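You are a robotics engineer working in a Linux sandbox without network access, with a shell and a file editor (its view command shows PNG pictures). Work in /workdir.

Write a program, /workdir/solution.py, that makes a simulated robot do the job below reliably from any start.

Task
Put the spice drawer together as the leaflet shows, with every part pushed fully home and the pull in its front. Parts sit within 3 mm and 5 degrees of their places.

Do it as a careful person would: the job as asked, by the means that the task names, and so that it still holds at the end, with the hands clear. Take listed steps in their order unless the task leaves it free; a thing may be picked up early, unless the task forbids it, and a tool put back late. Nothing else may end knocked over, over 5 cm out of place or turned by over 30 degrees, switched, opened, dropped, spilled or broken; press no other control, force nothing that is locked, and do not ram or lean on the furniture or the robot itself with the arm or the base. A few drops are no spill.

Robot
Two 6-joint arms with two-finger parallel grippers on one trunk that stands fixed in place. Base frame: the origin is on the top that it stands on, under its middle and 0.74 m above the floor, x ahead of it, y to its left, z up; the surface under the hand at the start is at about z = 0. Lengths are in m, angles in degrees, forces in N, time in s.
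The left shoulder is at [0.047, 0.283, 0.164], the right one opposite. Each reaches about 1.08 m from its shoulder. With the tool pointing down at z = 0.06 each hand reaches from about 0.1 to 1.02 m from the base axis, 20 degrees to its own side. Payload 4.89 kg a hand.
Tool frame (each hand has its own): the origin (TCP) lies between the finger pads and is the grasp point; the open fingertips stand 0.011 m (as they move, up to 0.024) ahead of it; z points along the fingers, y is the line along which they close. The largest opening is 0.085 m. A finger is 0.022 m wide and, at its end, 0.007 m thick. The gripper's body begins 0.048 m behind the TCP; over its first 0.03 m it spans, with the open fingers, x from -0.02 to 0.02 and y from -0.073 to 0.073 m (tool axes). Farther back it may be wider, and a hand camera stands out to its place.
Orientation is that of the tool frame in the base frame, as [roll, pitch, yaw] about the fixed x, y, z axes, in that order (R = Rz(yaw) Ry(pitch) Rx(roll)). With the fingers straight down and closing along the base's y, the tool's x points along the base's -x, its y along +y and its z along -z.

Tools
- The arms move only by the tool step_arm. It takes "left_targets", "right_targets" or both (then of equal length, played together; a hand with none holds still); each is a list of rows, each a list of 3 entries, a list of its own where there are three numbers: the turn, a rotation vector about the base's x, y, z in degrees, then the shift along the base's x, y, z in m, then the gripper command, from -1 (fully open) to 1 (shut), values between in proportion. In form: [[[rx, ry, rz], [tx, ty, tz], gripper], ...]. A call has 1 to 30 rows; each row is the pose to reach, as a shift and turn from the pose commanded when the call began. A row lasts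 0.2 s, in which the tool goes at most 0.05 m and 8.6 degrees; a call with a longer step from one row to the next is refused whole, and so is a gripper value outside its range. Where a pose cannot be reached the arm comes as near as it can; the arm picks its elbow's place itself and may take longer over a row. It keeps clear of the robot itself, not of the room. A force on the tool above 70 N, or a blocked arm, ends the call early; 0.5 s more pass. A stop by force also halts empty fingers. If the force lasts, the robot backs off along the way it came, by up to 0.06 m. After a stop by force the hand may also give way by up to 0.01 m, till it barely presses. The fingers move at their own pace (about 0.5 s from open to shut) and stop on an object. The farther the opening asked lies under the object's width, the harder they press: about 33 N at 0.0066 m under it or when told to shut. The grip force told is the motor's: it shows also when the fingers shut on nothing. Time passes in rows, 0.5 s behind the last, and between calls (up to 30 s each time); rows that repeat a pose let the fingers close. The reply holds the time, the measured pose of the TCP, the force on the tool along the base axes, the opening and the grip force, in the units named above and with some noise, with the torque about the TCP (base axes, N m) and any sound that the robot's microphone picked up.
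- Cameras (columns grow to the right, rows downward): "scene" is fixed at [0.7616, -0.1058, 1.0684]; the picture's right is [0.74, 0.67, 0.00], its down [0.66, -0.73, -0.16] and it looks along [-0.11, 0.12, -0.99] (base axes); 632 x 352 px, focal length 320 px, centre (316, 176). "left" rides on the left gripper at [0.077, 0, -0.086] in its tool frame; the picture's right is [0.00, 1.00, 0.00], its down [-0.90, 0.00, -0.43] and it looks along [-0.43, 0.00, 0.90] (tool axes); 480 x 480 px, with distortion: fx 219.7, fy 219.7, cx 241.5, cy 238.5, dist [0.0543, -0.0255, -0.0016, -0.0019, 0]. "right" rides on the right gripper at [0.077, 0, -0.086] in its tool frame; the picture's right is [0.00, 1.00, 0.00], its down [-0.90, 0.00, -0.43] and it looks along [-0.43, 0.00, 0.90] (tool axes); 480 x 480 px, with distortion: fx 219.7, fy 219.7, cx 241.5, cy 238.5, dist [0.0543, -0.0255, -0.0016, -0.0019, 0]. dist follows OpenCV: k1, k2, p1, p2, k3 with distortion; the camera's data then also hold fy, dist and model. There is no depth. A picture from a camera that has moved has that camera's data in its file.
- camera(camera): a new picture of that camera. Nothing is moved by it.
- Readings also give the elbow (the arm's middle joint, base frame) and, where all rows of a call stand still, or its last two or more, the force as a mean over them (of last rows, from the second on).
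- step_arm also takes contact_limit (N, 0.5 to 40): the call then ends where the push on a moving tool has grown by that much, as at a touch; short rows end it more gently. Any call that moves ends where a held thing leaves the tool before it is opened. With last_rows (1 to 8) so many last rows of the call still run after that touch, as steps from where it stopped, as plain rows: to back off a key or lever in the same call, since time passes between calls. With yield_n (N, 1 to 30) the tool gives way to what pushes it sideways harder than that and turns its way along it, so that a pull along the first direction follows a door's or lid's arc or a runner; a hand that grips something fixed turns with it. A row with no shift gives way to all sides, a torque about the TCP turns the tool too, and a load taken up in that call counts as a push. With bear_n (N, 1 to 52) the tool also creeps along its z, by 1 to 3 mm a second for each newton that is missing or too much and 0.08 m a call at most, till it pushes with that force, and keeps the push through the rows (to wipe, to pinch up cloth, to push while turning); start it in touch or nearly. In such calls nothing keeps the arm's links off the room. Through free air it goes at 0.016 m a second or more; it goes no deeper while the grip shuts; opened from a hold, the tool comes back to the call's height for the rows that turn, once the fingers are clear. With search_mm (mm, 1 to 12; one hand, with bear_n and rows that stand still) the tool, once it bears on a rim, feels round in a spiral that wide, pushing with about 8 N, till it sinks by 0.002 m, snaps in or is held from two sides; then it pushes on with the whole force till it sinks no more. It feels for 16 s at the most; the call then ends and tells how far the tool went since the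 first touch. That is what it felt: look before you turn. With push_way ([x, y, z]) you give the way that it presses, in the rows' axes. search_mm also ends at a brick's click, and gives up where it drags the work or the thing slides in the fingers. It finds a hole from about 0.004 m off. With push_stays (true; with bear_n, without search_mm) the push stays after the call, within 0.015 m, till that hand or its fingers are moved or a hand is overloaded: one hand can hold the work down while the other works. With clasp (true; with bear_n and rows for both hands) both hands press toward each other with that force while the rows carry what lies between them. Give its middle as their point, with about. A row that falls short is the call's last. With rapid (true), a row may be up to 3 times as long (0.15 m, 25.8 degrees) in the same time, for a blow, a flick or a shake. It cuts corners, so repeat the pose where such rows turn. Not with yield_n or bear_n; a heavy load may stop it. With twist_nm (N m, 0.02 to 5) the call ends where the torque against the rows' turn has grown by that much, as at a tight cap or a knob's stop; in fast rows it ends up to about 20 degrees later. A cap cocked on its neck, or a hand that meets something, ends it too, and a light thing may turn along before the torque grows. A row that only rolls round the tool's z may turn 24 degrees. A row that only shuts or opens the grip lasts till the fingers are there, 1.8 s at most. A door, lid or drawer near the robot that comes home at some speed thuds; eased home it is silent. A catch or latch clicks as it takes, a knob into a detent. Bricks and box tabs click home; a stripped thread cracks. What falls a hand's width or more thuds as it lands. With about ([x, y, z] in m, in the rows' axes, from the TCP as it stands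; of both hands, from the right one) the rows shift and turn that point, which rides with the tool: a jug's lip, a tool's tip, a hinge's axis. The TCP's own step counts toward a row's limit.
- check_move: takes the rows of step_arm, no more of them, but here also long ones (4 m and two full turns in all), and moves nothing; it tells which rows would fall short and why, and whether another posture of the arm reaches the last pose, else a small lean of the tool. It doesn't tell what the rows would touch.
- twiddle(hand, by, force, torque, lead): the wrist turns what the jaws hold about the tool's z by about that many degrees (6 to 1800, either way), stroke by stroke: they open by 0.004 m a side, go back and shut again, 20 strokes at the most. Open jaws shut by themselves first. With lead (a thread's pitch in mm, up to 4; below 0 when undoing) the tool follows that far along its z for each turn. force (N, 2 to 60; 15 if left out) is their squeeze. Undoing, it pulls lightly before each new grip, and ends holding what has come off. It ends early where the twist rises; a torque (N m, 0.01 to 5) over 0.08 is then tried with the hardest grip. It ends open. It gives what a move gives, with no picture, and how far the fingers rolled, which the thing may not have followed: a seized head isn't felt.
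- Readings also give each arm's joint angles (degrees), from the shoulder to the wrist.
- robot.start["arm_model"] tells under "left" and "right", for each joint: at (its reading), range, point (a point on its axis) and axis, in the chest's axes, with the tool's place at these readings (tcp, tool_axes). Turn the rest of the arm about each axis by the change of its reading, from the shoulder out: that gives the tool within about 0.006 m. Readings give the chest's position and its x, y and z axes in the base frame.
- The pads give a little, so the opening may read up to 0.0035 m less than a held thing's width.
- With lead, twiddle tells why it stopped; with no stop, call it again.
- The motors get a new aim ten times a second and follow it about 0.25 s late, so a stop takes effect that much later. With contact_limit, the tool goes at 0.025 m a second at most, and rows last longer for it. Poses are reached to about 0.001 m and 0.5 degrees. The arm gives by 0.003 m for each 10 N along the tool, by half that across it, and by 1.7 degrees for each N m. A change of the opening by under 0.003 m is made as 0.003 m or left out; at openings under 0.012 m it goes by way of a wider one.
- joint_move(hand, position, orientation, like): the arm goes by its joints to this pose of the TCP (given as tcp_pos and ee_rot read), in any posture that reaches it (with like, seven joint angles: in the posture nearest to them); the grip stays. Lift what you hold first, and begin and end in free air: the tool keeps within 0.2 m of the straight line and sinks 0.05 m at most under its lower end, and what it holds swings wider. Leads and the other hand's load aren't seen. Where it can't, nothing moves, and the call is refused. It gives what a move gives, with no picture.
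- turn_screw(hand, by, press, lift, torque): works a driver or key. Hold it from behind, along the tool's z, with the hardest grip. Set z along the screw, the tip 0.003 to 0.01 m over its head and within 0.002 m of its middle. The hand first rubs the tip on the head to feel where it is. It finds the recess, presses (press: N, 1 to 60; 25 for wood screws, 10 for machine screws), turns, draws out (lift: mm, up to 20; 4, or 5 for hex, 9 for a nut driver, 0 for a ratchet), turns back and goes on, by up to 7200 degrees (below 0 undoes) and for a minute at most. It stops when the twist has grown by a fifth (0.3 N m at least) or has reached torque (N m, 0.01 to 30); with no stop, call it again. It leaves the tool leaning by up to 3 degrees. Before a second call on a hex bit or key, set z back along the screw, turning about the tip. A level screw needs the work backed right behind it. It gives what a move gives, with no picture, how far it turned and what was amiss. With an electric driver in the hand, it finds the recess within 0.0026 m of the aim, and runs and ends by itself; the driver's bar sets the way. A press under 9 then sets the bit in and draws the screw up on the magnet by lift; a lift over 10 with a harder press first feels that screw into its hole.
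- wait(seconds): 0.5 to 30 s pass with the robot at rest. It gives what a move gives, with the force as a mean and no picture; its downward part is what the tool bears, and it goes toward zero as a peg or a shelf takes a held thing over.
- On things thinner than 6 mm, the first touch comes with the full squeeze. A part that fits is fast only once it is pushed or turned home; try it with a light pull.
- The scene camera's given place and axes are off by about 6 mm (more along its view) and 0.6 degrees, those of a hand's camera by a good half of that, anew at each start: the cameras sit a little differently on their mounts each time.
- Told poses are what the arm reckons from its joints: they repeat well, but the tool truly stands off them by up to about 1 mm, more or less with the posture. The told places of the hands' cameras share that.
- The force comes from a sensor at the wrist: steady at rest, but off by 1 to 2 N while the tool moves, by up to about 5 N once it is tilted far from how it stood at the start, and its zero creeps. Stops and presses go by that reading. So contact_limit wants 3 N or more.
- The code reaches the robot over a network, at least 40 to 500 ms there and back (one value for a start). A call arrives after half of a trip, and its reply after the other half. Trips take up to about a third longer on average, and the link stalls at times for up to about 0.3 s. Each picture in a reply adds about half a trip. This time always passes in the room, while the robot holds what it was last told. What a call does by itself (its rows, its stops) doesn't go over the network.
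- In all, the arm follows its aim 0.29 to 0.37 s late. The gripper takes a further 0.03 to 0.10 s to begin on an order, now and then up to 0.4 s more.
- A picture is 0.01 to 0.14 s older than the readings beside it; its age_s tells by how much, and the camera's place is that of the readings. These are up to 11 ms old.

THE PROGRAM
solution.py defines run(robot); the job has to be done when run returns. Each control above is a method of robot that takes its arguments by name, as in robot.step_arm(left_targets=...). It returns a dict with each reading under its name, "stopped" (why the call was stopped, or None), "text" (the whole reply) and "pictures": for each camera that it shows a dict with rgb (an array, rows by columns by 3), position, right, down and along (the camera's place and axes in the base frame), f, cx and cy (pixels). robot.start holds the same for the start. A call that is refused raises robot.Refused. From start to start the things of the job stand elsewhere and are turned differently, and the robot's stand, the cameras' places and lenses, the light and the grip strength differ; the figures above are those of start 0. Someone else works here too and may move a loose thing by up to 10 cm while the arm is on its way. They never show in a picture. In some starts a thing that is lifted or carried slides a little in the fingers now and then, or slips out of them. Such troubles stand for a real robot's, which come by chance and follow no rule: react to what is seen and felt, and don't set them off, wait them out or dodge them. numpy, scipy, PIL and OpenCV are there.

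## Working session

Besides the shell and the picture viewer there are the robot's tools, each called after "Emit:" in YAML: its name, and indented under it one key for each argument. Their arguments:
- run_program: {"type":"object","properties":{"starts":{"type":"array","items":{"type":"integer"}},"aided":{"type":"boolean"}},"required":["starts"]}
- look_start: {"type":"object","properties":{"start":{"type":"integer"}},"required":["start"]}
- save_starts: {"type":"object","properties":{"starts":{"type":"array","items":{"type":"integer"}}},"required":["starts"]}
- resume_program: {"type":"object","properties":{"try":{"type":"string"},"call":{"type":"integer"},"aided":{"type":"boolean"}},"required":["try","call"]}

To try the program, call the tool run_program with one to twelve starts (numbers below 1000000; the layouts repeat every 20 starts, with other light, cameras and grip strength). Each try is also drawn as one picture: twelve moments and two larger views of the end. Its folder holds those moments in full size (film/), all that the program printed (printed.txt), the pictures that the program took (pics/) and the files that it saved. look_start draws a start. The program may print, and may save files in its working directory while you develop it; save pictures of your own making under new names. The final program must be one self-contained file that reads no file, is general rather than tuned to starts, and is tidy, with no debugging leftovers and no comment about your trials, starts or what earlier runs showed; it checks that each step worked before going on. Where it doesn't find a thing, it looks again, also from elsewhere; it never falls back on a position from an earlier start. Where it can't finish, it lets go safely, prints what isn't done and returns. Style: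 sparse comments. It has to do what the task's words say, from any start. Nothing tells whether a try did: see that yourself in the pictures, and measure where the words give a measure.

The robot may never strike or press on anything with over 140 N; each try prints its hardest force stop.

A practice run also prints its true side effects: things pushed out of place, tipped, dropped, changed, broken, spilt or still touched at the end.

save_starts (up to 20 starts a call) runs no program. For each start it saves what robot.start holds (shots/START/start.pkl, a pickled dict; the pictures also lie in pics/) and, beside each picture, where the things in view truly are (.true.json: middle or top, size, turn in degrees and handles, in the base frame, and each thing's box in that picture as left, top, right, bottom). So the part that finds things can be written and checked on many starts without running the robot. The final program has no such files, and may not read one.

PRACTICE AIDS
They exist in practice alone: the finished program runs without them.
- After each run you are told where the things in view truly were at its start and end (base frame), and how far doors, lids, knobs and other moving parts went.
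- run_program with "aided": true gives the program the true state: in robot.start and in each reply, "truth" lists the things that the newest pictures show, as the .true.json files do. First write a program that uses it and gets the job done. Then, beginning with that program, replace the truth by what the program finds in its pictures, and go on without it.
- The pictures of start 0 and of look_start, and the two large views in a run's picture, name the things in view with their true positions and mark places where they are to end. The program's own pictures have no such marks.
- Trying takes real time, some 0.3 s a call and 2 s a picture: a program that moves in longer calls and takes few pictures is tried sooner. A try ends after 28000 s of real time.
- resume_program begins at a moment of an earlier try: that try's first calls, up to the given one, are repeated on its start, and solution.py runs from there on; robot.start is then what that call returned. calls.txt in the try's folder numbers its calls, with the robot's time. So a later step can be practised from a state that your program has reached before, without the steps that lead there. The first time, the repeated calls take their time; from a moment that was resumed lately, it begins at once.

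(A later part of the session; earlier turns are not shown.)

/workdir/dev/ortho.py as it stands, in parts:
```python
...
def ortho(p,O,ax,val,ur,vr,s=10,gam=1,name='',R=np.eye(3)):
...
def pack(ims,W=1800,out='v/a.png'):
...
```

View /workdir/v/a.png

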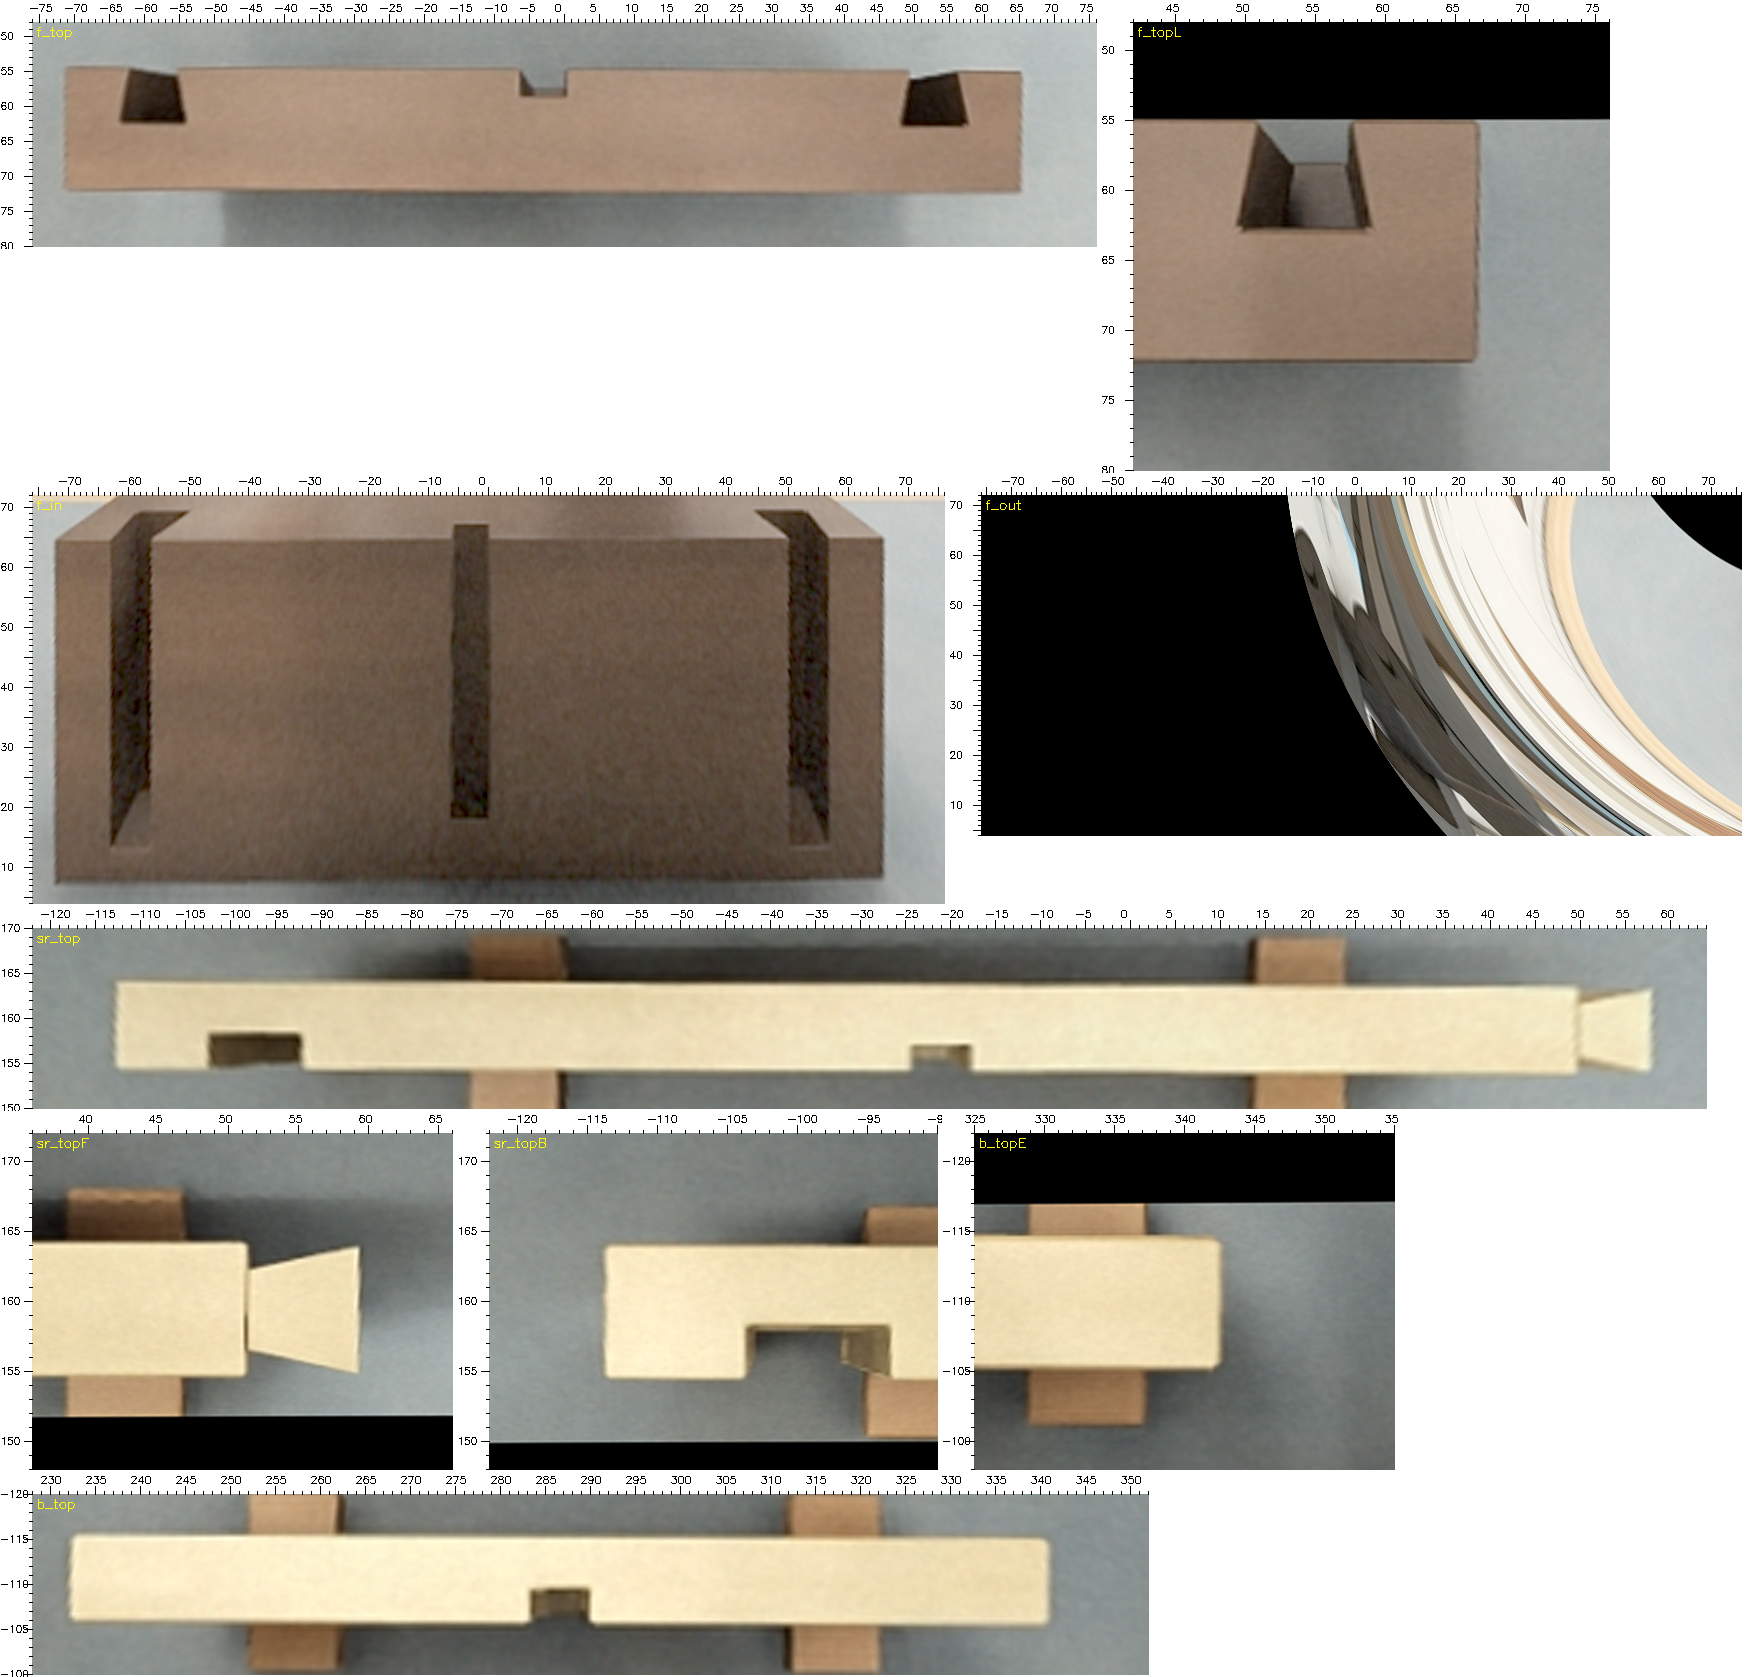

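```bash
cd /workdir; cat > dev/o1.py <<'EOF'
from ortho import *
from scipy.spatial.transform import Rotation as Rot
O=np.array([0.55,-0.005,0])
def o(n,*a,**k):
    d=pickle.load(open(f'runs/006_start2/{n}.pkl','rb')); p=d['pic']
    if not n.startswith(('s_','sl')):
        R=Rot.from_euler('xyz',d['read']['left_ee_rot'],degrees=True).as_matrix()
        p['position']=p['position']+R@[0,0.0031,-0.0033]
    return ortho(p,O,*a,name=n,**k)
pack([o('sr_in','xz',155,(-122,64),(66,4),6,0.8),o('sr_endB','yz',-116,(172,148),(66,4),6),o('b_end','xz',346,(-122,-98),(66,4),6),
o('sr_inB','xz',155,(-122,-85),(40,4),11,0.8),o('sr_inF','xz',155,(30,64),(40,4),11,0.8),o('p_top','xy',22,(75,122),(272,240),10),o('p_side','xz',256,(75,122),(42,4),9),
o('ld_in','yz',-53,(220,380),(50,4),5),o('sd_in','yz',7,(230,350),(50,4),5),o('s_side','xz',-356.5,(-40,20),(30,6),8),o('s_top','yx',24,(-362,-238),(-42,22),5),o('s_end','yz',-119,(-362,-238),(30,6),5)])
EOF
python3 dev/o1.py
```

```text
(no output)
```

View /workdir/v/a.png

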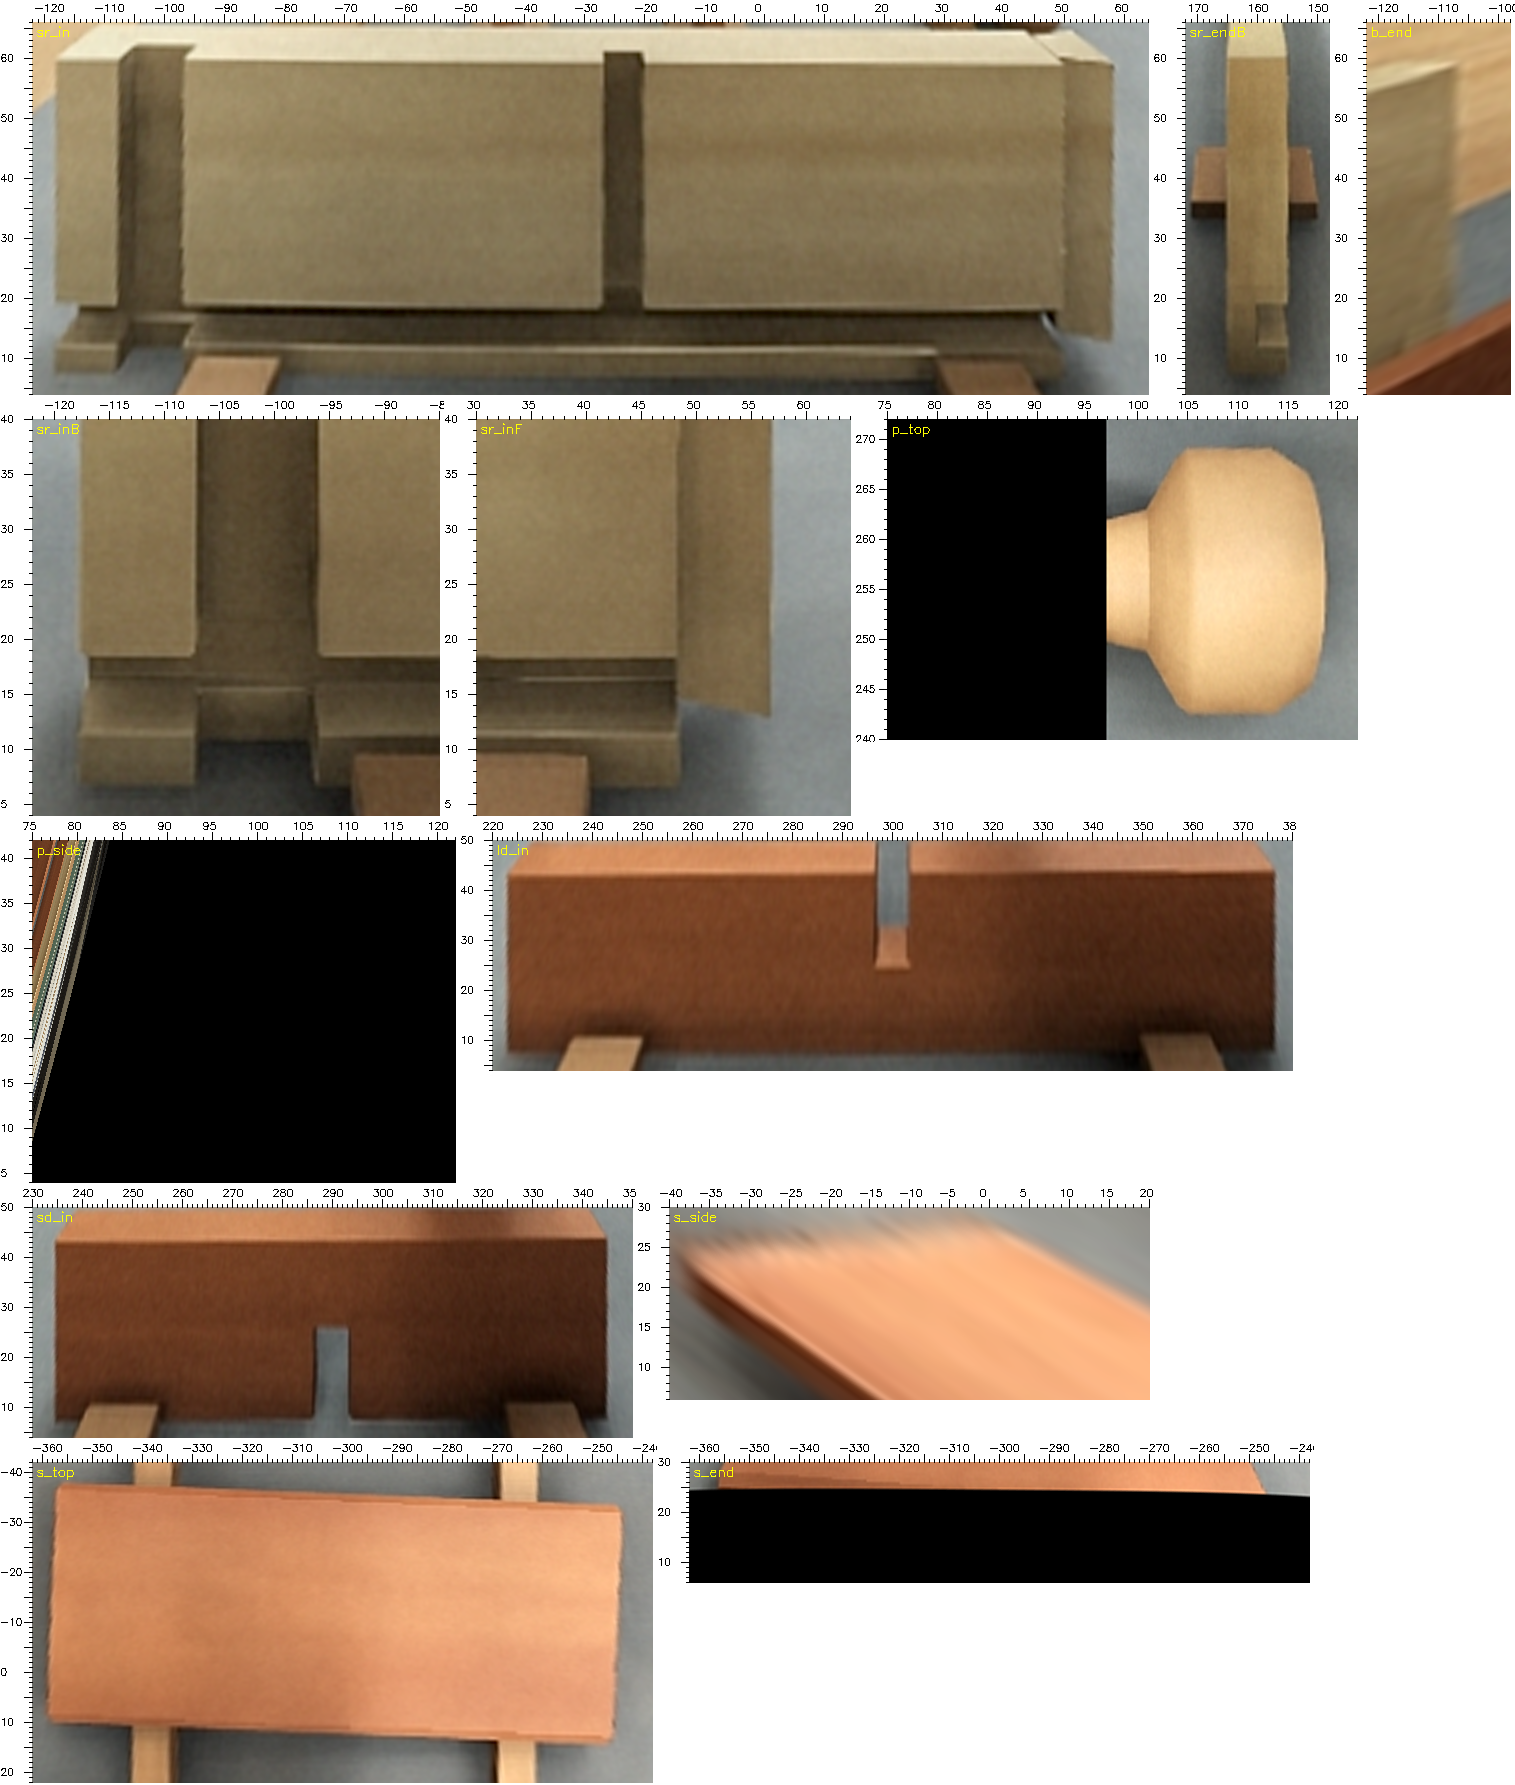

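```bash
cd /workdir; mkdir -p src; cat > src/a_geom.py <<'EOF'
"""Assembles the spice drawer kit with two arms. Lengths are in mm, angles in degrees, forces in N."""
import cv2
import numpy as np
from scipy.spatial import ConvexHull
from scipy.spatial.transform import Rotation


# ---------------------------------------------------------------- poses

def pose(shift=(0, 0, 0), turn=(0, 0, 0)):
    T = np.eye(4)
    T[:3, :3] = Rotation.from_rotvec(np.radians(turn)).as_matrix()
    T[:3, 3] = shift
    return T


def at(x=0.0, y=0.0, z=0.0, yaw=0.0):
    return pose((x, y, z), (0, 0, yaw))


def inv(T):
    out = np.eye(4)
    out[:3, :3] = T[:3, :3].T
    out[:3, 3] = -T[:3, :3].T @ T[:3, 3]
    return out


def apply(T, points):
    return np.asarray(points, float) @ T[:3, :3].T + T[:3, 3]


def turn_of(T):
    return Rotation.from_matrix(T[:3, :3]).as_rotvec(degrees=True)


def yaw_of(T):
    return np.degrees(np.arctan2(T[1, 0], T[0, 0]))


def wrap(angle):
    return (angle + 180) % 360 - 180


def norm(v):
    return np.linalg.norm(v, axis=-1)


# ---------------------------------------------------------------- shapes

def box(x, y, z):
    return np.array([(a, b, c) for a in x for b in y for c in z], float)


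def upright(outline, z):
    return np.array([(a, b, c) for a, b in outline for c in z], float)


def lathe(profile, sides=24):
    angles = np.arange(sides) * 2 * np.pi / sides
    return np.array([(x, r * np.cos(a), r * np.sin(a)) for x, r in profile for a in angles])


def hull_planes(points):
    hull = ConvexHull(points)
    _, first, face = np.unique(np.round(hull.equations, 4) + 0.0, axis=0, return_index=True, return_inverse=True)
    return hull, hull.equations[first], face.ravel()


class Shape:
    """A union of convex solids, with points sampled along its outer edges."""

    def __init__(self, solids, spacing=2.0, hollows=()):
        self.solids = solids
        self.corners = np.vstack(solids)
        self.low, self.high = self.corners.min(0), self.corners.max(0)
        self.middle = (self.low + self.high) / 2
        hulls = [hull_planes(s) for s in solids]
        self.planes = [h[1] for h in hulls]
        points, ways, faces, source = [], [], [], []
        for k, (hull, planes, face) in enumerate(hulls):
            for i, triangle in enumerate(hull.simplices):
                for corner, j in enumerate(hull.neighbors[i]):
                    if face[i] >= face[j]:
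                        continue
                    ia, ib = np.delete(triangle, corner)
                    a, b = solids[k][ia], solids[k][ib]
                    n = max(1, round(norm(b - a) / spacing))
                    t = (np.arange(n) + 0.5) / n
                    p = a + t[:, None] * (b - a)
                    free = np.ones(n, bool)
                    for m, other in enumerate(self.planes):
                        if m != k:
                            free &= (p @ other[:, :3].T + other[:, 3]).max(1) > 0.02
                    points += list(p[free])
                    ways += [(b - a) / norm(b - a)] * free.sum()
                    faces += [(planes[face[i], :3], planes[face[j], :3])] * free.sum()
                    source += [(k, ia, ib, u) for u in t[free]]
        self.points, self.ways, self.faces = np.array(points), np.array(ways), np.array(faces)
        self.source = source
        self.sharp = (self.faces[:, 0] * self.faces[:, 1]).sum(1) < 0.5

    def hides(self, eye, points, margin=0.0):
        """Which of the points are hidden from the eye; both are in the shape's frame."""
        hidden = np.zeros(len(points), bool)
        for planes in self.planes:
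            start = points @ planes[:, :3].T + planes[:, 3] + 0.03 - margin
            rate = (eye - points) @ planes[:, :3].T
            t = -start / np.where(np.abs(rate) < 1e-9, 1e-9, rate)
            enter = np.where(rate < 0, t, 0).max(1)
            leave = np.where(rate > -1e-9, t, 1).min(1)
            hidden |= enter < leave
        return hidden
EOF
cat > dev/dims.py <<'EOF'
import sys,pickle; sys.path.insert(0,'src')
from a_geom import *
from ortho import proj
D0=dict(fL=70,fT=9,fH=58,sy=57.4,sm=3.5,sb=4.9,sd=8,sz=5,fdw=3.4,fdd=3.7,fdz=10.5,
 rear=-87,sh=79,tip=87,tn=2.9,tt=4.6,tz=5.5,sT=5,sH=52,b0=-78.5,b1=-67.5,bd=4,d0=2,d1=9,dd=3,g0=4.5,g1=11.5,gd=5,
 bL=56,bT=5,bH=52,bdw=3.4,bdd=3.7,lL=76,lT=3,lH=36,lw=3.4,lz=18,kL=54.5,kw=3.4,kz=18,aL=56.5,aW=24,aT=6,ac=1.5,az=1.2)
def solids(D):
    g=type('g',(),D); x0=-g.fT; x1=x0+g.sd; H=(0,g.fH)
    f=[box((x1,g.fT),(-g.fL,g.fL),H),box((x0+g.fdd,x1),(-g.fdw,g.fdw),H),box((x0,x0+g.fdd),(-g.fdw,g.fdw),(0,g.fdz))]
    for s in(1,-1):
        f+=[upright([(x0,s*g.fdw),(x1,s*g.fdw),(x1,s*(g.sy-g.sb)),(x0,s*(g.sy-g.sm))],H),upright([(x0,s*g.fL),(x1,s*g.fL),(x1,s*(g.sy+g.sb)),(x0,s*(g.sy+g.sm))],H),
            upright([(x0,s*(g.sy-g.sm)),(x1,s*(g.sy-g.sb)),(x1,s*(g.sy+g.sb)),(x0,s*(g.sy+g.sm))],(0,g.sz))]
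    yi=-g.sT; yg=yi+g.gd; U=(g.g1,g.sH)
    s=[box((g.rear,g.sh),(yg,g.sT),(0,g.sH)),upright([(g.sh,-g.tn),(g.sh,g.tn),(g.tip,g.tt),(g.tip,-g.tt)],(g.tz,g.sH))]
    for a,b,y in((g.rear,g.b0,yi),(g.b0,g.b1,yi+g.bd),(g.b1,g.d0,yi),(g.d0,g.d1,yi+g.dd),(g.d1,g.sh,yi)): s.append(box((a,b),(y,yg),U))
    for a,b,y in((g.rear,g.b0,yi),(g.b0,g.b1,yi+g.bd),(g.b1,g.sh,yi)): s.append(box((a,b),(y,yg),(0,g.g0)))
    b=[box((-g.bT,g.bT),(-g.bL,-g.bdw),(0,g.bH)),box((-g.bT,g.bT),(g.bdw,g.bL),(0,g.bH)),box((-g.bT,g.bT-g.bdd),(-g.bdw,g.bdw),(0,g.bH)),box((g.bT-g.bdd,g.bT),(-g.bdw,g.bdw),(0,11))]
    T=(-g.lT,g.lT)
    l=[box(T,(-g.lL,-g.lw),(0,g.lH)),box(T,(g.lw,g.lL),(0,g.lH)),box(T,(-g.lw,g.lw),(0,g.lz))]
    k=[box(T,(-g.kL,-g.kw),(0,g.lH)),box(T,(g.kw,g.kL),(0,g.lH)),box(T,(-g.kw,g.kw),(g.kz,g.lH))]
    a=[np.vstack([box((-g.aW,g.aW),(-g.aL,g.aL),(g.az,g.aT-g.az)),box((-g.aW+g.ac,g.aW-g.ac),(-g.aL,g.aL),(0,g.aT))])]
    return dict(front=f,sideP=s,sideN=[q*[1,-1,1] for q in s],back=b,long=l,short=k,slat=a)
def pts(sh,sol): return np.array([sol[k][a]*(1-u)+sol[k][b]*u for k,a,b,u in sh.source])
O=at(550,-5,0)
PL=[('front',at(64,0,9)),('sideP',at(-29,160,9)),('sideN',at(-29,-160,9)),('back',at(-110,290,9)),('long',at(-50,300,9)),('short',at(10,290,9)),('slat',at(-95,-300,18,3)),('slat',at(-10,-300,18,-2)),('slat',at(75,-300,18,2))]
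import glob
pics=[]
for f in sorted(glob.glob('runs/006_start2/*.pkl')+glob.glob('runs/005_start2/*.pkl')):
    d=pickle.load(open(f,'rb')); p=d['pic']; n=f.split('/')[-1][:-4]; h='right' if n.startswith(('s_','sl')) else 'left'
    C=np.eye(4); C[:3,:3]=Rotation.from_matrix(np.array([p['right'],p['down'],p['along']]).T).as_matrix(); C[:3,3]=p['position']*1000
    im=cv2.cvtColor(p['rgb'].astype(np.float32),cv2.COLOR_RGB2YCrCb)
    pics.append(dict(n=f[5:8]+n,h=h,C=C,im=cv2.GaussianBlur(im,(0,0),0.6),p=p,read=d['read']))
def project(K,q):
    x,y=q[:,0]/q[:,2],q[:,1]/q[:,2]; fx,fy,cx,cy,k1,k2,p1,p2=K; r=x*x+y*y; f=1+k1*r+k2*r*r
    return np.stack([fx*(x*f+2*p1*x*y+p2*(r+2*x*x))+cx,fy*(y*f+p1*(r+2*y*y)+2*p2*x*y)+cy],1)
K0=np.array([219.7,219.7,241.5,238.5,.0543,-.0255,-.0016,-.0019])
names=list(D0); nd=len(names); nP=len(PL); nI=len(pics)
# x: dims, part poses(6), mounts(2x6), intrinsics (2x8), per picture 6
iP=nd; iM=iP+6*nP; iK=iM+12; iI=iK+16; N=iI+6*nI
x=np.zeros(N); x[iM:iM+3]=[3.1,1.4,-3]; x[iM+6:iM+9]=[2,2,0]
ks=float(sys.argv[1]); ps=float(sys.argv[2])
sig=np.r_[[0.5]*nd,np.tile([.3,.3,.3,.1,.1,.1],nP),np.tile([3,3,3,.5,.5,.5],2),np.tile(np.array([2,2,2,2,.01,.01,.001,.001])*ks,2),np.tile(np.array([.5,.5,.5,.1,.1,.1])*ps,nI)]
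for n in('fL','fH','sH','rear'): sig[names.index(n)]=0.02
def P6(v): return pose(v[:3],v[3:6])
from scipy.spatial import cKDTree
def state(x,i):
    pc=pics[i]; m=pc['h']=='right'
    return pc['C']@P6(x[iM+6*m:])@P6(x[iI+6*i:]),K0+x[iK+8*m:iK+8*m+8]
for it,r in enumerate([8,6,4,3,2,2,2,2]):
    D={n:D0[n]+x[i] for i,n in enumerate(names)}; sol=solids(D); SH={n:Shape(s) for n,s in sol.items()}
    dP={n:np.zeros((len(SH[n].points),3,nd)) for n in SH}
    for i,n in enumerate(names):
        s2=solids({**D,n:D[n]+0.01})
        for m in SH: dP[m][:,:,i]=(pts(SH[m],s2[m])-SH[m].points)/0.01
    A=np.diag(1/sig**2); g=-x/sig**2; allr=[]
    W=[O@T@P6(x[iP+6*j:]) for j,(n,T) in enumerate(PL)]
    for i,pc in enumerate(pics):
        C,K=state(x,i); Ci=inv(C); m=pc['h']=='right'; L=[]
        for j,(n,_) in enumerate(PL):
            sh=SH[n]; q=apply(Ci@W[j],sh.points); eye=apply(inv(W[j]),C[:3,3])
            fc=np.einsum('nkd,nd->nk',sh.faces,eye-sh.points)>0
            ok=(q[:,2]>10)&(q[:,2]<220)&(np.abs(q[:,0])<1.1*q[:,2])&(q[:,1]>-1.1*q[:,2])&(q[:,1]<0.15*q[:,2])&((fc[:,0]!=fc[:,1])|(fc[:,0]&sh.sharp))
            id=np.nonzero(ok)[0]
            for j2,(n2,_) in enumerate(PL):
                if len(id): id=id[~SH[n2].hides(apply(inv(W[j2]),C[:3,3]),apply(inv(W[j2])@W[j],sh.points[id]))]
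            if len(id):
                uv=project(K,q[id]); t=project(K,apply(Ci@W[j],sh.points[id]+0.1*sh.ways[id]))-uv; tl=norm(t); t/=tl[:,None]
                L.append((j,n,id,q[id],uv,np.stack([-t[:,1],t[:,0]],1),tl))
        if not L: continue
        UV=np.vstack([l[4] for l in L]); NN=np.vstack([l[5] for l in L])
        pr=cKDTree(UV).query_pairs(5,output_type='ndarray'); d=UV[pr[:,1]]-UV[pr[:,0]]
        bad=np.zeros(len(UV),bool)
        for a,sg in((0,1),(1,-1)):
            o=np.abs((d*NN[pr[:,a]]).sum(1)); bad[pr[(o>0.3)&(o<3.5),a]]=True
        k0=0; pc['res']=[]
        for j,n,id,q,uv,nn,tl in L:
            ok=~bad[k0:k0+len(id)]&(uv.min(1)>6)&(uv.max(1)<474); k0+=len(id)
            if ok.sum()<3: continue
            id,q,uv,nn=id[ok],q[ok],uv[ok],nn[ok]
            s=np.arange(-r-1,r+1.01,0.25); tt=np.stack([nn[:,1],-nn[:,0]],1); prof=0
            for e in(-1,0,1):
                M=((uv+e*tt)[:,None]+s[None,:,None]*nn[:,None]).astype(np.float32)
                prof=prof+cv2.remap(pc['im'],M[...,0],M[...,1],cv2.INTER_CUBIC)/3
            G=norm(prof[:,4:]-prof[:,:-4]); s=s[2:-2]
            pk=(G[:,1:-1]>=G[:,:-2])&(G[:,1:-1]>G[:,2:]); sc=pk*G[:,1:-1]*np.exp(-0.5*(s[1:-1]/r)**2); b=sc.argmax(1)+1; ar=np.arange(len(b))
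            g0,g1,g2=G[ar,b-1],G[ar,b],G[ar,b+1]; e=s[b]+0.25*0.5*(g0-g2)/np.minimum(g0-2*g1+g2,-1e-6)
            w=(sc.max(1)>4)*np.minimum(g1/15,1)**2/(1+(e/(r/5))**2)**2/ (r/2)**2
            e=np.where(w>0,e,0)
            Jq=np.stack([((project(K,q+0.01*np.eye(3)[a])-uv)*nn).sum(1)/0.01 for a in range(3)],1)
            J=np.zeros((len(id),N)); Jp=Jq@(Ci@W[j])[:3,:3]
            J[:,:nd]=np.einsum('na,nad->nd',Jp,dP[n][id]); J[:,iP+6*j:iP+6*j+3]=Jp; J[:,iP+6*j+3:iP+6*j+6]=np.cross(SH[n].points[id],Jp)*np.pi/180
            Jc=-np.c_[Jq,np.cross(q,Jq)*np.pi/180]; J[:,iM+6*m:iM+6*m+6]=Jc; J[:,iI+6*i:iI+6*i+6]=Jc
            for a in range(8): J[:,iK+8*m+a]=((project(K+1e-4*np.eye(8)[a],q)-uv)*nn).sum(1)/1e-4
            c=np.nonzero(np.abs(J).sum(0))[0]; Jn=J[:,c]
            A[np.ix_(c,c)]+=Jn.T@(Jn*w[:,None]); g[c]+=Jn.T@(w*e); allr+=list(e[w>0]); pc['res'].append((uv,nn,e,w))
    x+=np.linalg.solve(A,g); print(r,len(allr),np.median(np.abs(allr)))
np.set_printoptions(precision=2,suppress=True,linewidth=200)
sd=np.sqrt(np.diag(np.linalg.inv(A)))
print(' '.join('%s=%.2f%s'%(n,D0[n]+x[i],'?' if sd[i]>0.1 else '') for i,n in enumerate(names)))
print(x[iP:iM].reshape(-1,6)); print('mount',x[iM:iK].reshape(2,6)); print('K',x[iK:iI].reshape(2,8)*[1,1,1,1,1e3,1e3,1e3,1e3]); print('pic sd',x[iI:].reshape(-1,6).std(0))
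pickle.dump({pc['n']:state(x,i) for i,pc in enumerate(pics)},open('dev/cams.pkl','wb'))
EOF
time python3 dev/dims.py 1 1;  python3 dev/dims.py 0.001 1
```

```text
8 19395 1.9871966866776347
6 19115 0.6131408736109734
4 19123 0.26107694767415524
3 19001 0.18350624293088913
2 18806 0.1591487154364586
2 18715 0.14866937696933746
2 18756 0.14393311366438866
2 18744 0.14237990975379944
fL=69.99 fT=8.89 fH=58.00 sy=57.14 sm=3.41 sb=5.06? sd=8.18 sz=5.00? fdw=3.38 fdd=3.87? fdz=10.51? rear=-87.00 sh=78.47? tip=86.85? tn=2.94? tt=4.62 tz=5.74? sT=4.93 sH=51.98 b0=-77.23? b1=-66.38? bd=3.99 d0=2.66? d1=9.43? dd=2.99? g0=5.05 g1=11.54 gd=5.00? bL=55.52 bT=4.82 bH=51.45? bdw=3.53 bdd=3.91? lL=75.89 lT=2.75 lH=35.56 lw=3.59 lz=17.99? kL=54.46 kw=3.53 kz=18.12? aL=56.45? aW=24.15 aT=5.72? ac=1.38? az=0.95?
[[-0.19 -0.66 -0.12 -0.06  0.02 -0.  ]
 [-0.01 -0.7  -0.16 -0.13  0.06  0.01]
 [ 0.25 -0.49  0.02  0.01 -0.01 -0.04]
 [-0.27 -0.46  0.15 -0.03  0.05 -0.06]
 [-0.18 -0.5  -0.11 -0.06  0.09 -0.02]
 [-0.09 -0.5  -0.12 -0.02  0.06 -0.04]
 [ 0.21 -0.07  0.11 -0.03 -0.01  0.01]
 [ 0.04 -0.07  0.08 -0.03  0.01 -0.02]
 [ 0.2  -0.1   0.08 -0.01  0.01  0.  ]]
mount [[ 2.12  1.99 -2.08 -0.04  0.05 -0.2 ]
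 [ 0.99  1.93  1.45  0.18  0.19 -0.21]]
K [[ 0.28 -0.46 -0.43  0.41  0.86 -0.06  0.46 -0.01]
 [-0.63 -1.59 -0.4  -0.55  0.33  0.44  0.28 -0.09]]
pic sd [0.25 0.22 0.27 0.03 0.04 0.02]
8 19395 1.9871966866776347
6 19135 0.6176335662603378
4 19164 0.25997891929000616
3 18983 0.1929130256175995
2 18801 0.16903261840343475
2 18773 0.15724129229784012
2 18788 0.1524835266172886
2 18815 0.149971105158329
fL=70.00 fT=8.88 fH=58.00 sy=57.16 sm=3.41 sb=5.05? sd=8.17 sz=5.00? fdw=3.39 fdd=3.86? fdz=10.51? rear=-87.00 sh=78.48? tip=86.85? tn=2.95? tt=4.61 tz=5.63? sT=4.92 sH=51.97 b0=-77.36? b1=-66.49? bd=3.98? d0=2.57? d1=9.37? dd=2.96? g0=5.10 g1=11.57 gd=5.00? bL=55.61 bT=4.81 bH=51.39? bdw=3.53 bdd=3.91? lL=75.96 lT=2.76 lH=35.48 lw=3.60 lz=17.99? kL=54.51 kw=3.52 kz=18.11? aL=56.47? aW=24.07 aT=5.81? ac=1.41? az=0.93?
[[-0.16 -0.73 -0.17 -0.06 -0.02  0.01]
 [-0.03 -0.73 -0.15 -0.15  0.05 -0.  ]
 [ 0.26 -0.39  0.05 -0.04 -0.03 -0.06]
 [-0.29 -0.42  0.16 -0.04  0.05 -0.06]
 [-0.17 -0.44 -0.09 -0.07  0.08 -0.03]
 [-0.07 -0.48 -0.12 -0.02  0.06 -0.03]
 [ 0.14 -0.17  0.13 -0.03 -0.01  0.01]
 [ 0.11 -0.2   0.09 -0.02  0.01 -0.02]
 [ 0.14 -0.27  0.05 -0.01  0.01 -0.01]]
mount [[ 2.18  1.74 -1.98  0.03  0.12 -0.17]
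 [ 0.79  1.82  0.61  0.06  0.27 -0.15]]
K [[ 0. -0. -0. -0.  0. -0.  0.  0.]
 [ 0. -0. -0. -0.  0.  0.  0.  0.]]
pic sd [0.25 0.23 0.32 0.03 0.04 0.03]
real	0m7.090s
user	0m11.514s
sys	0m0.224s
```

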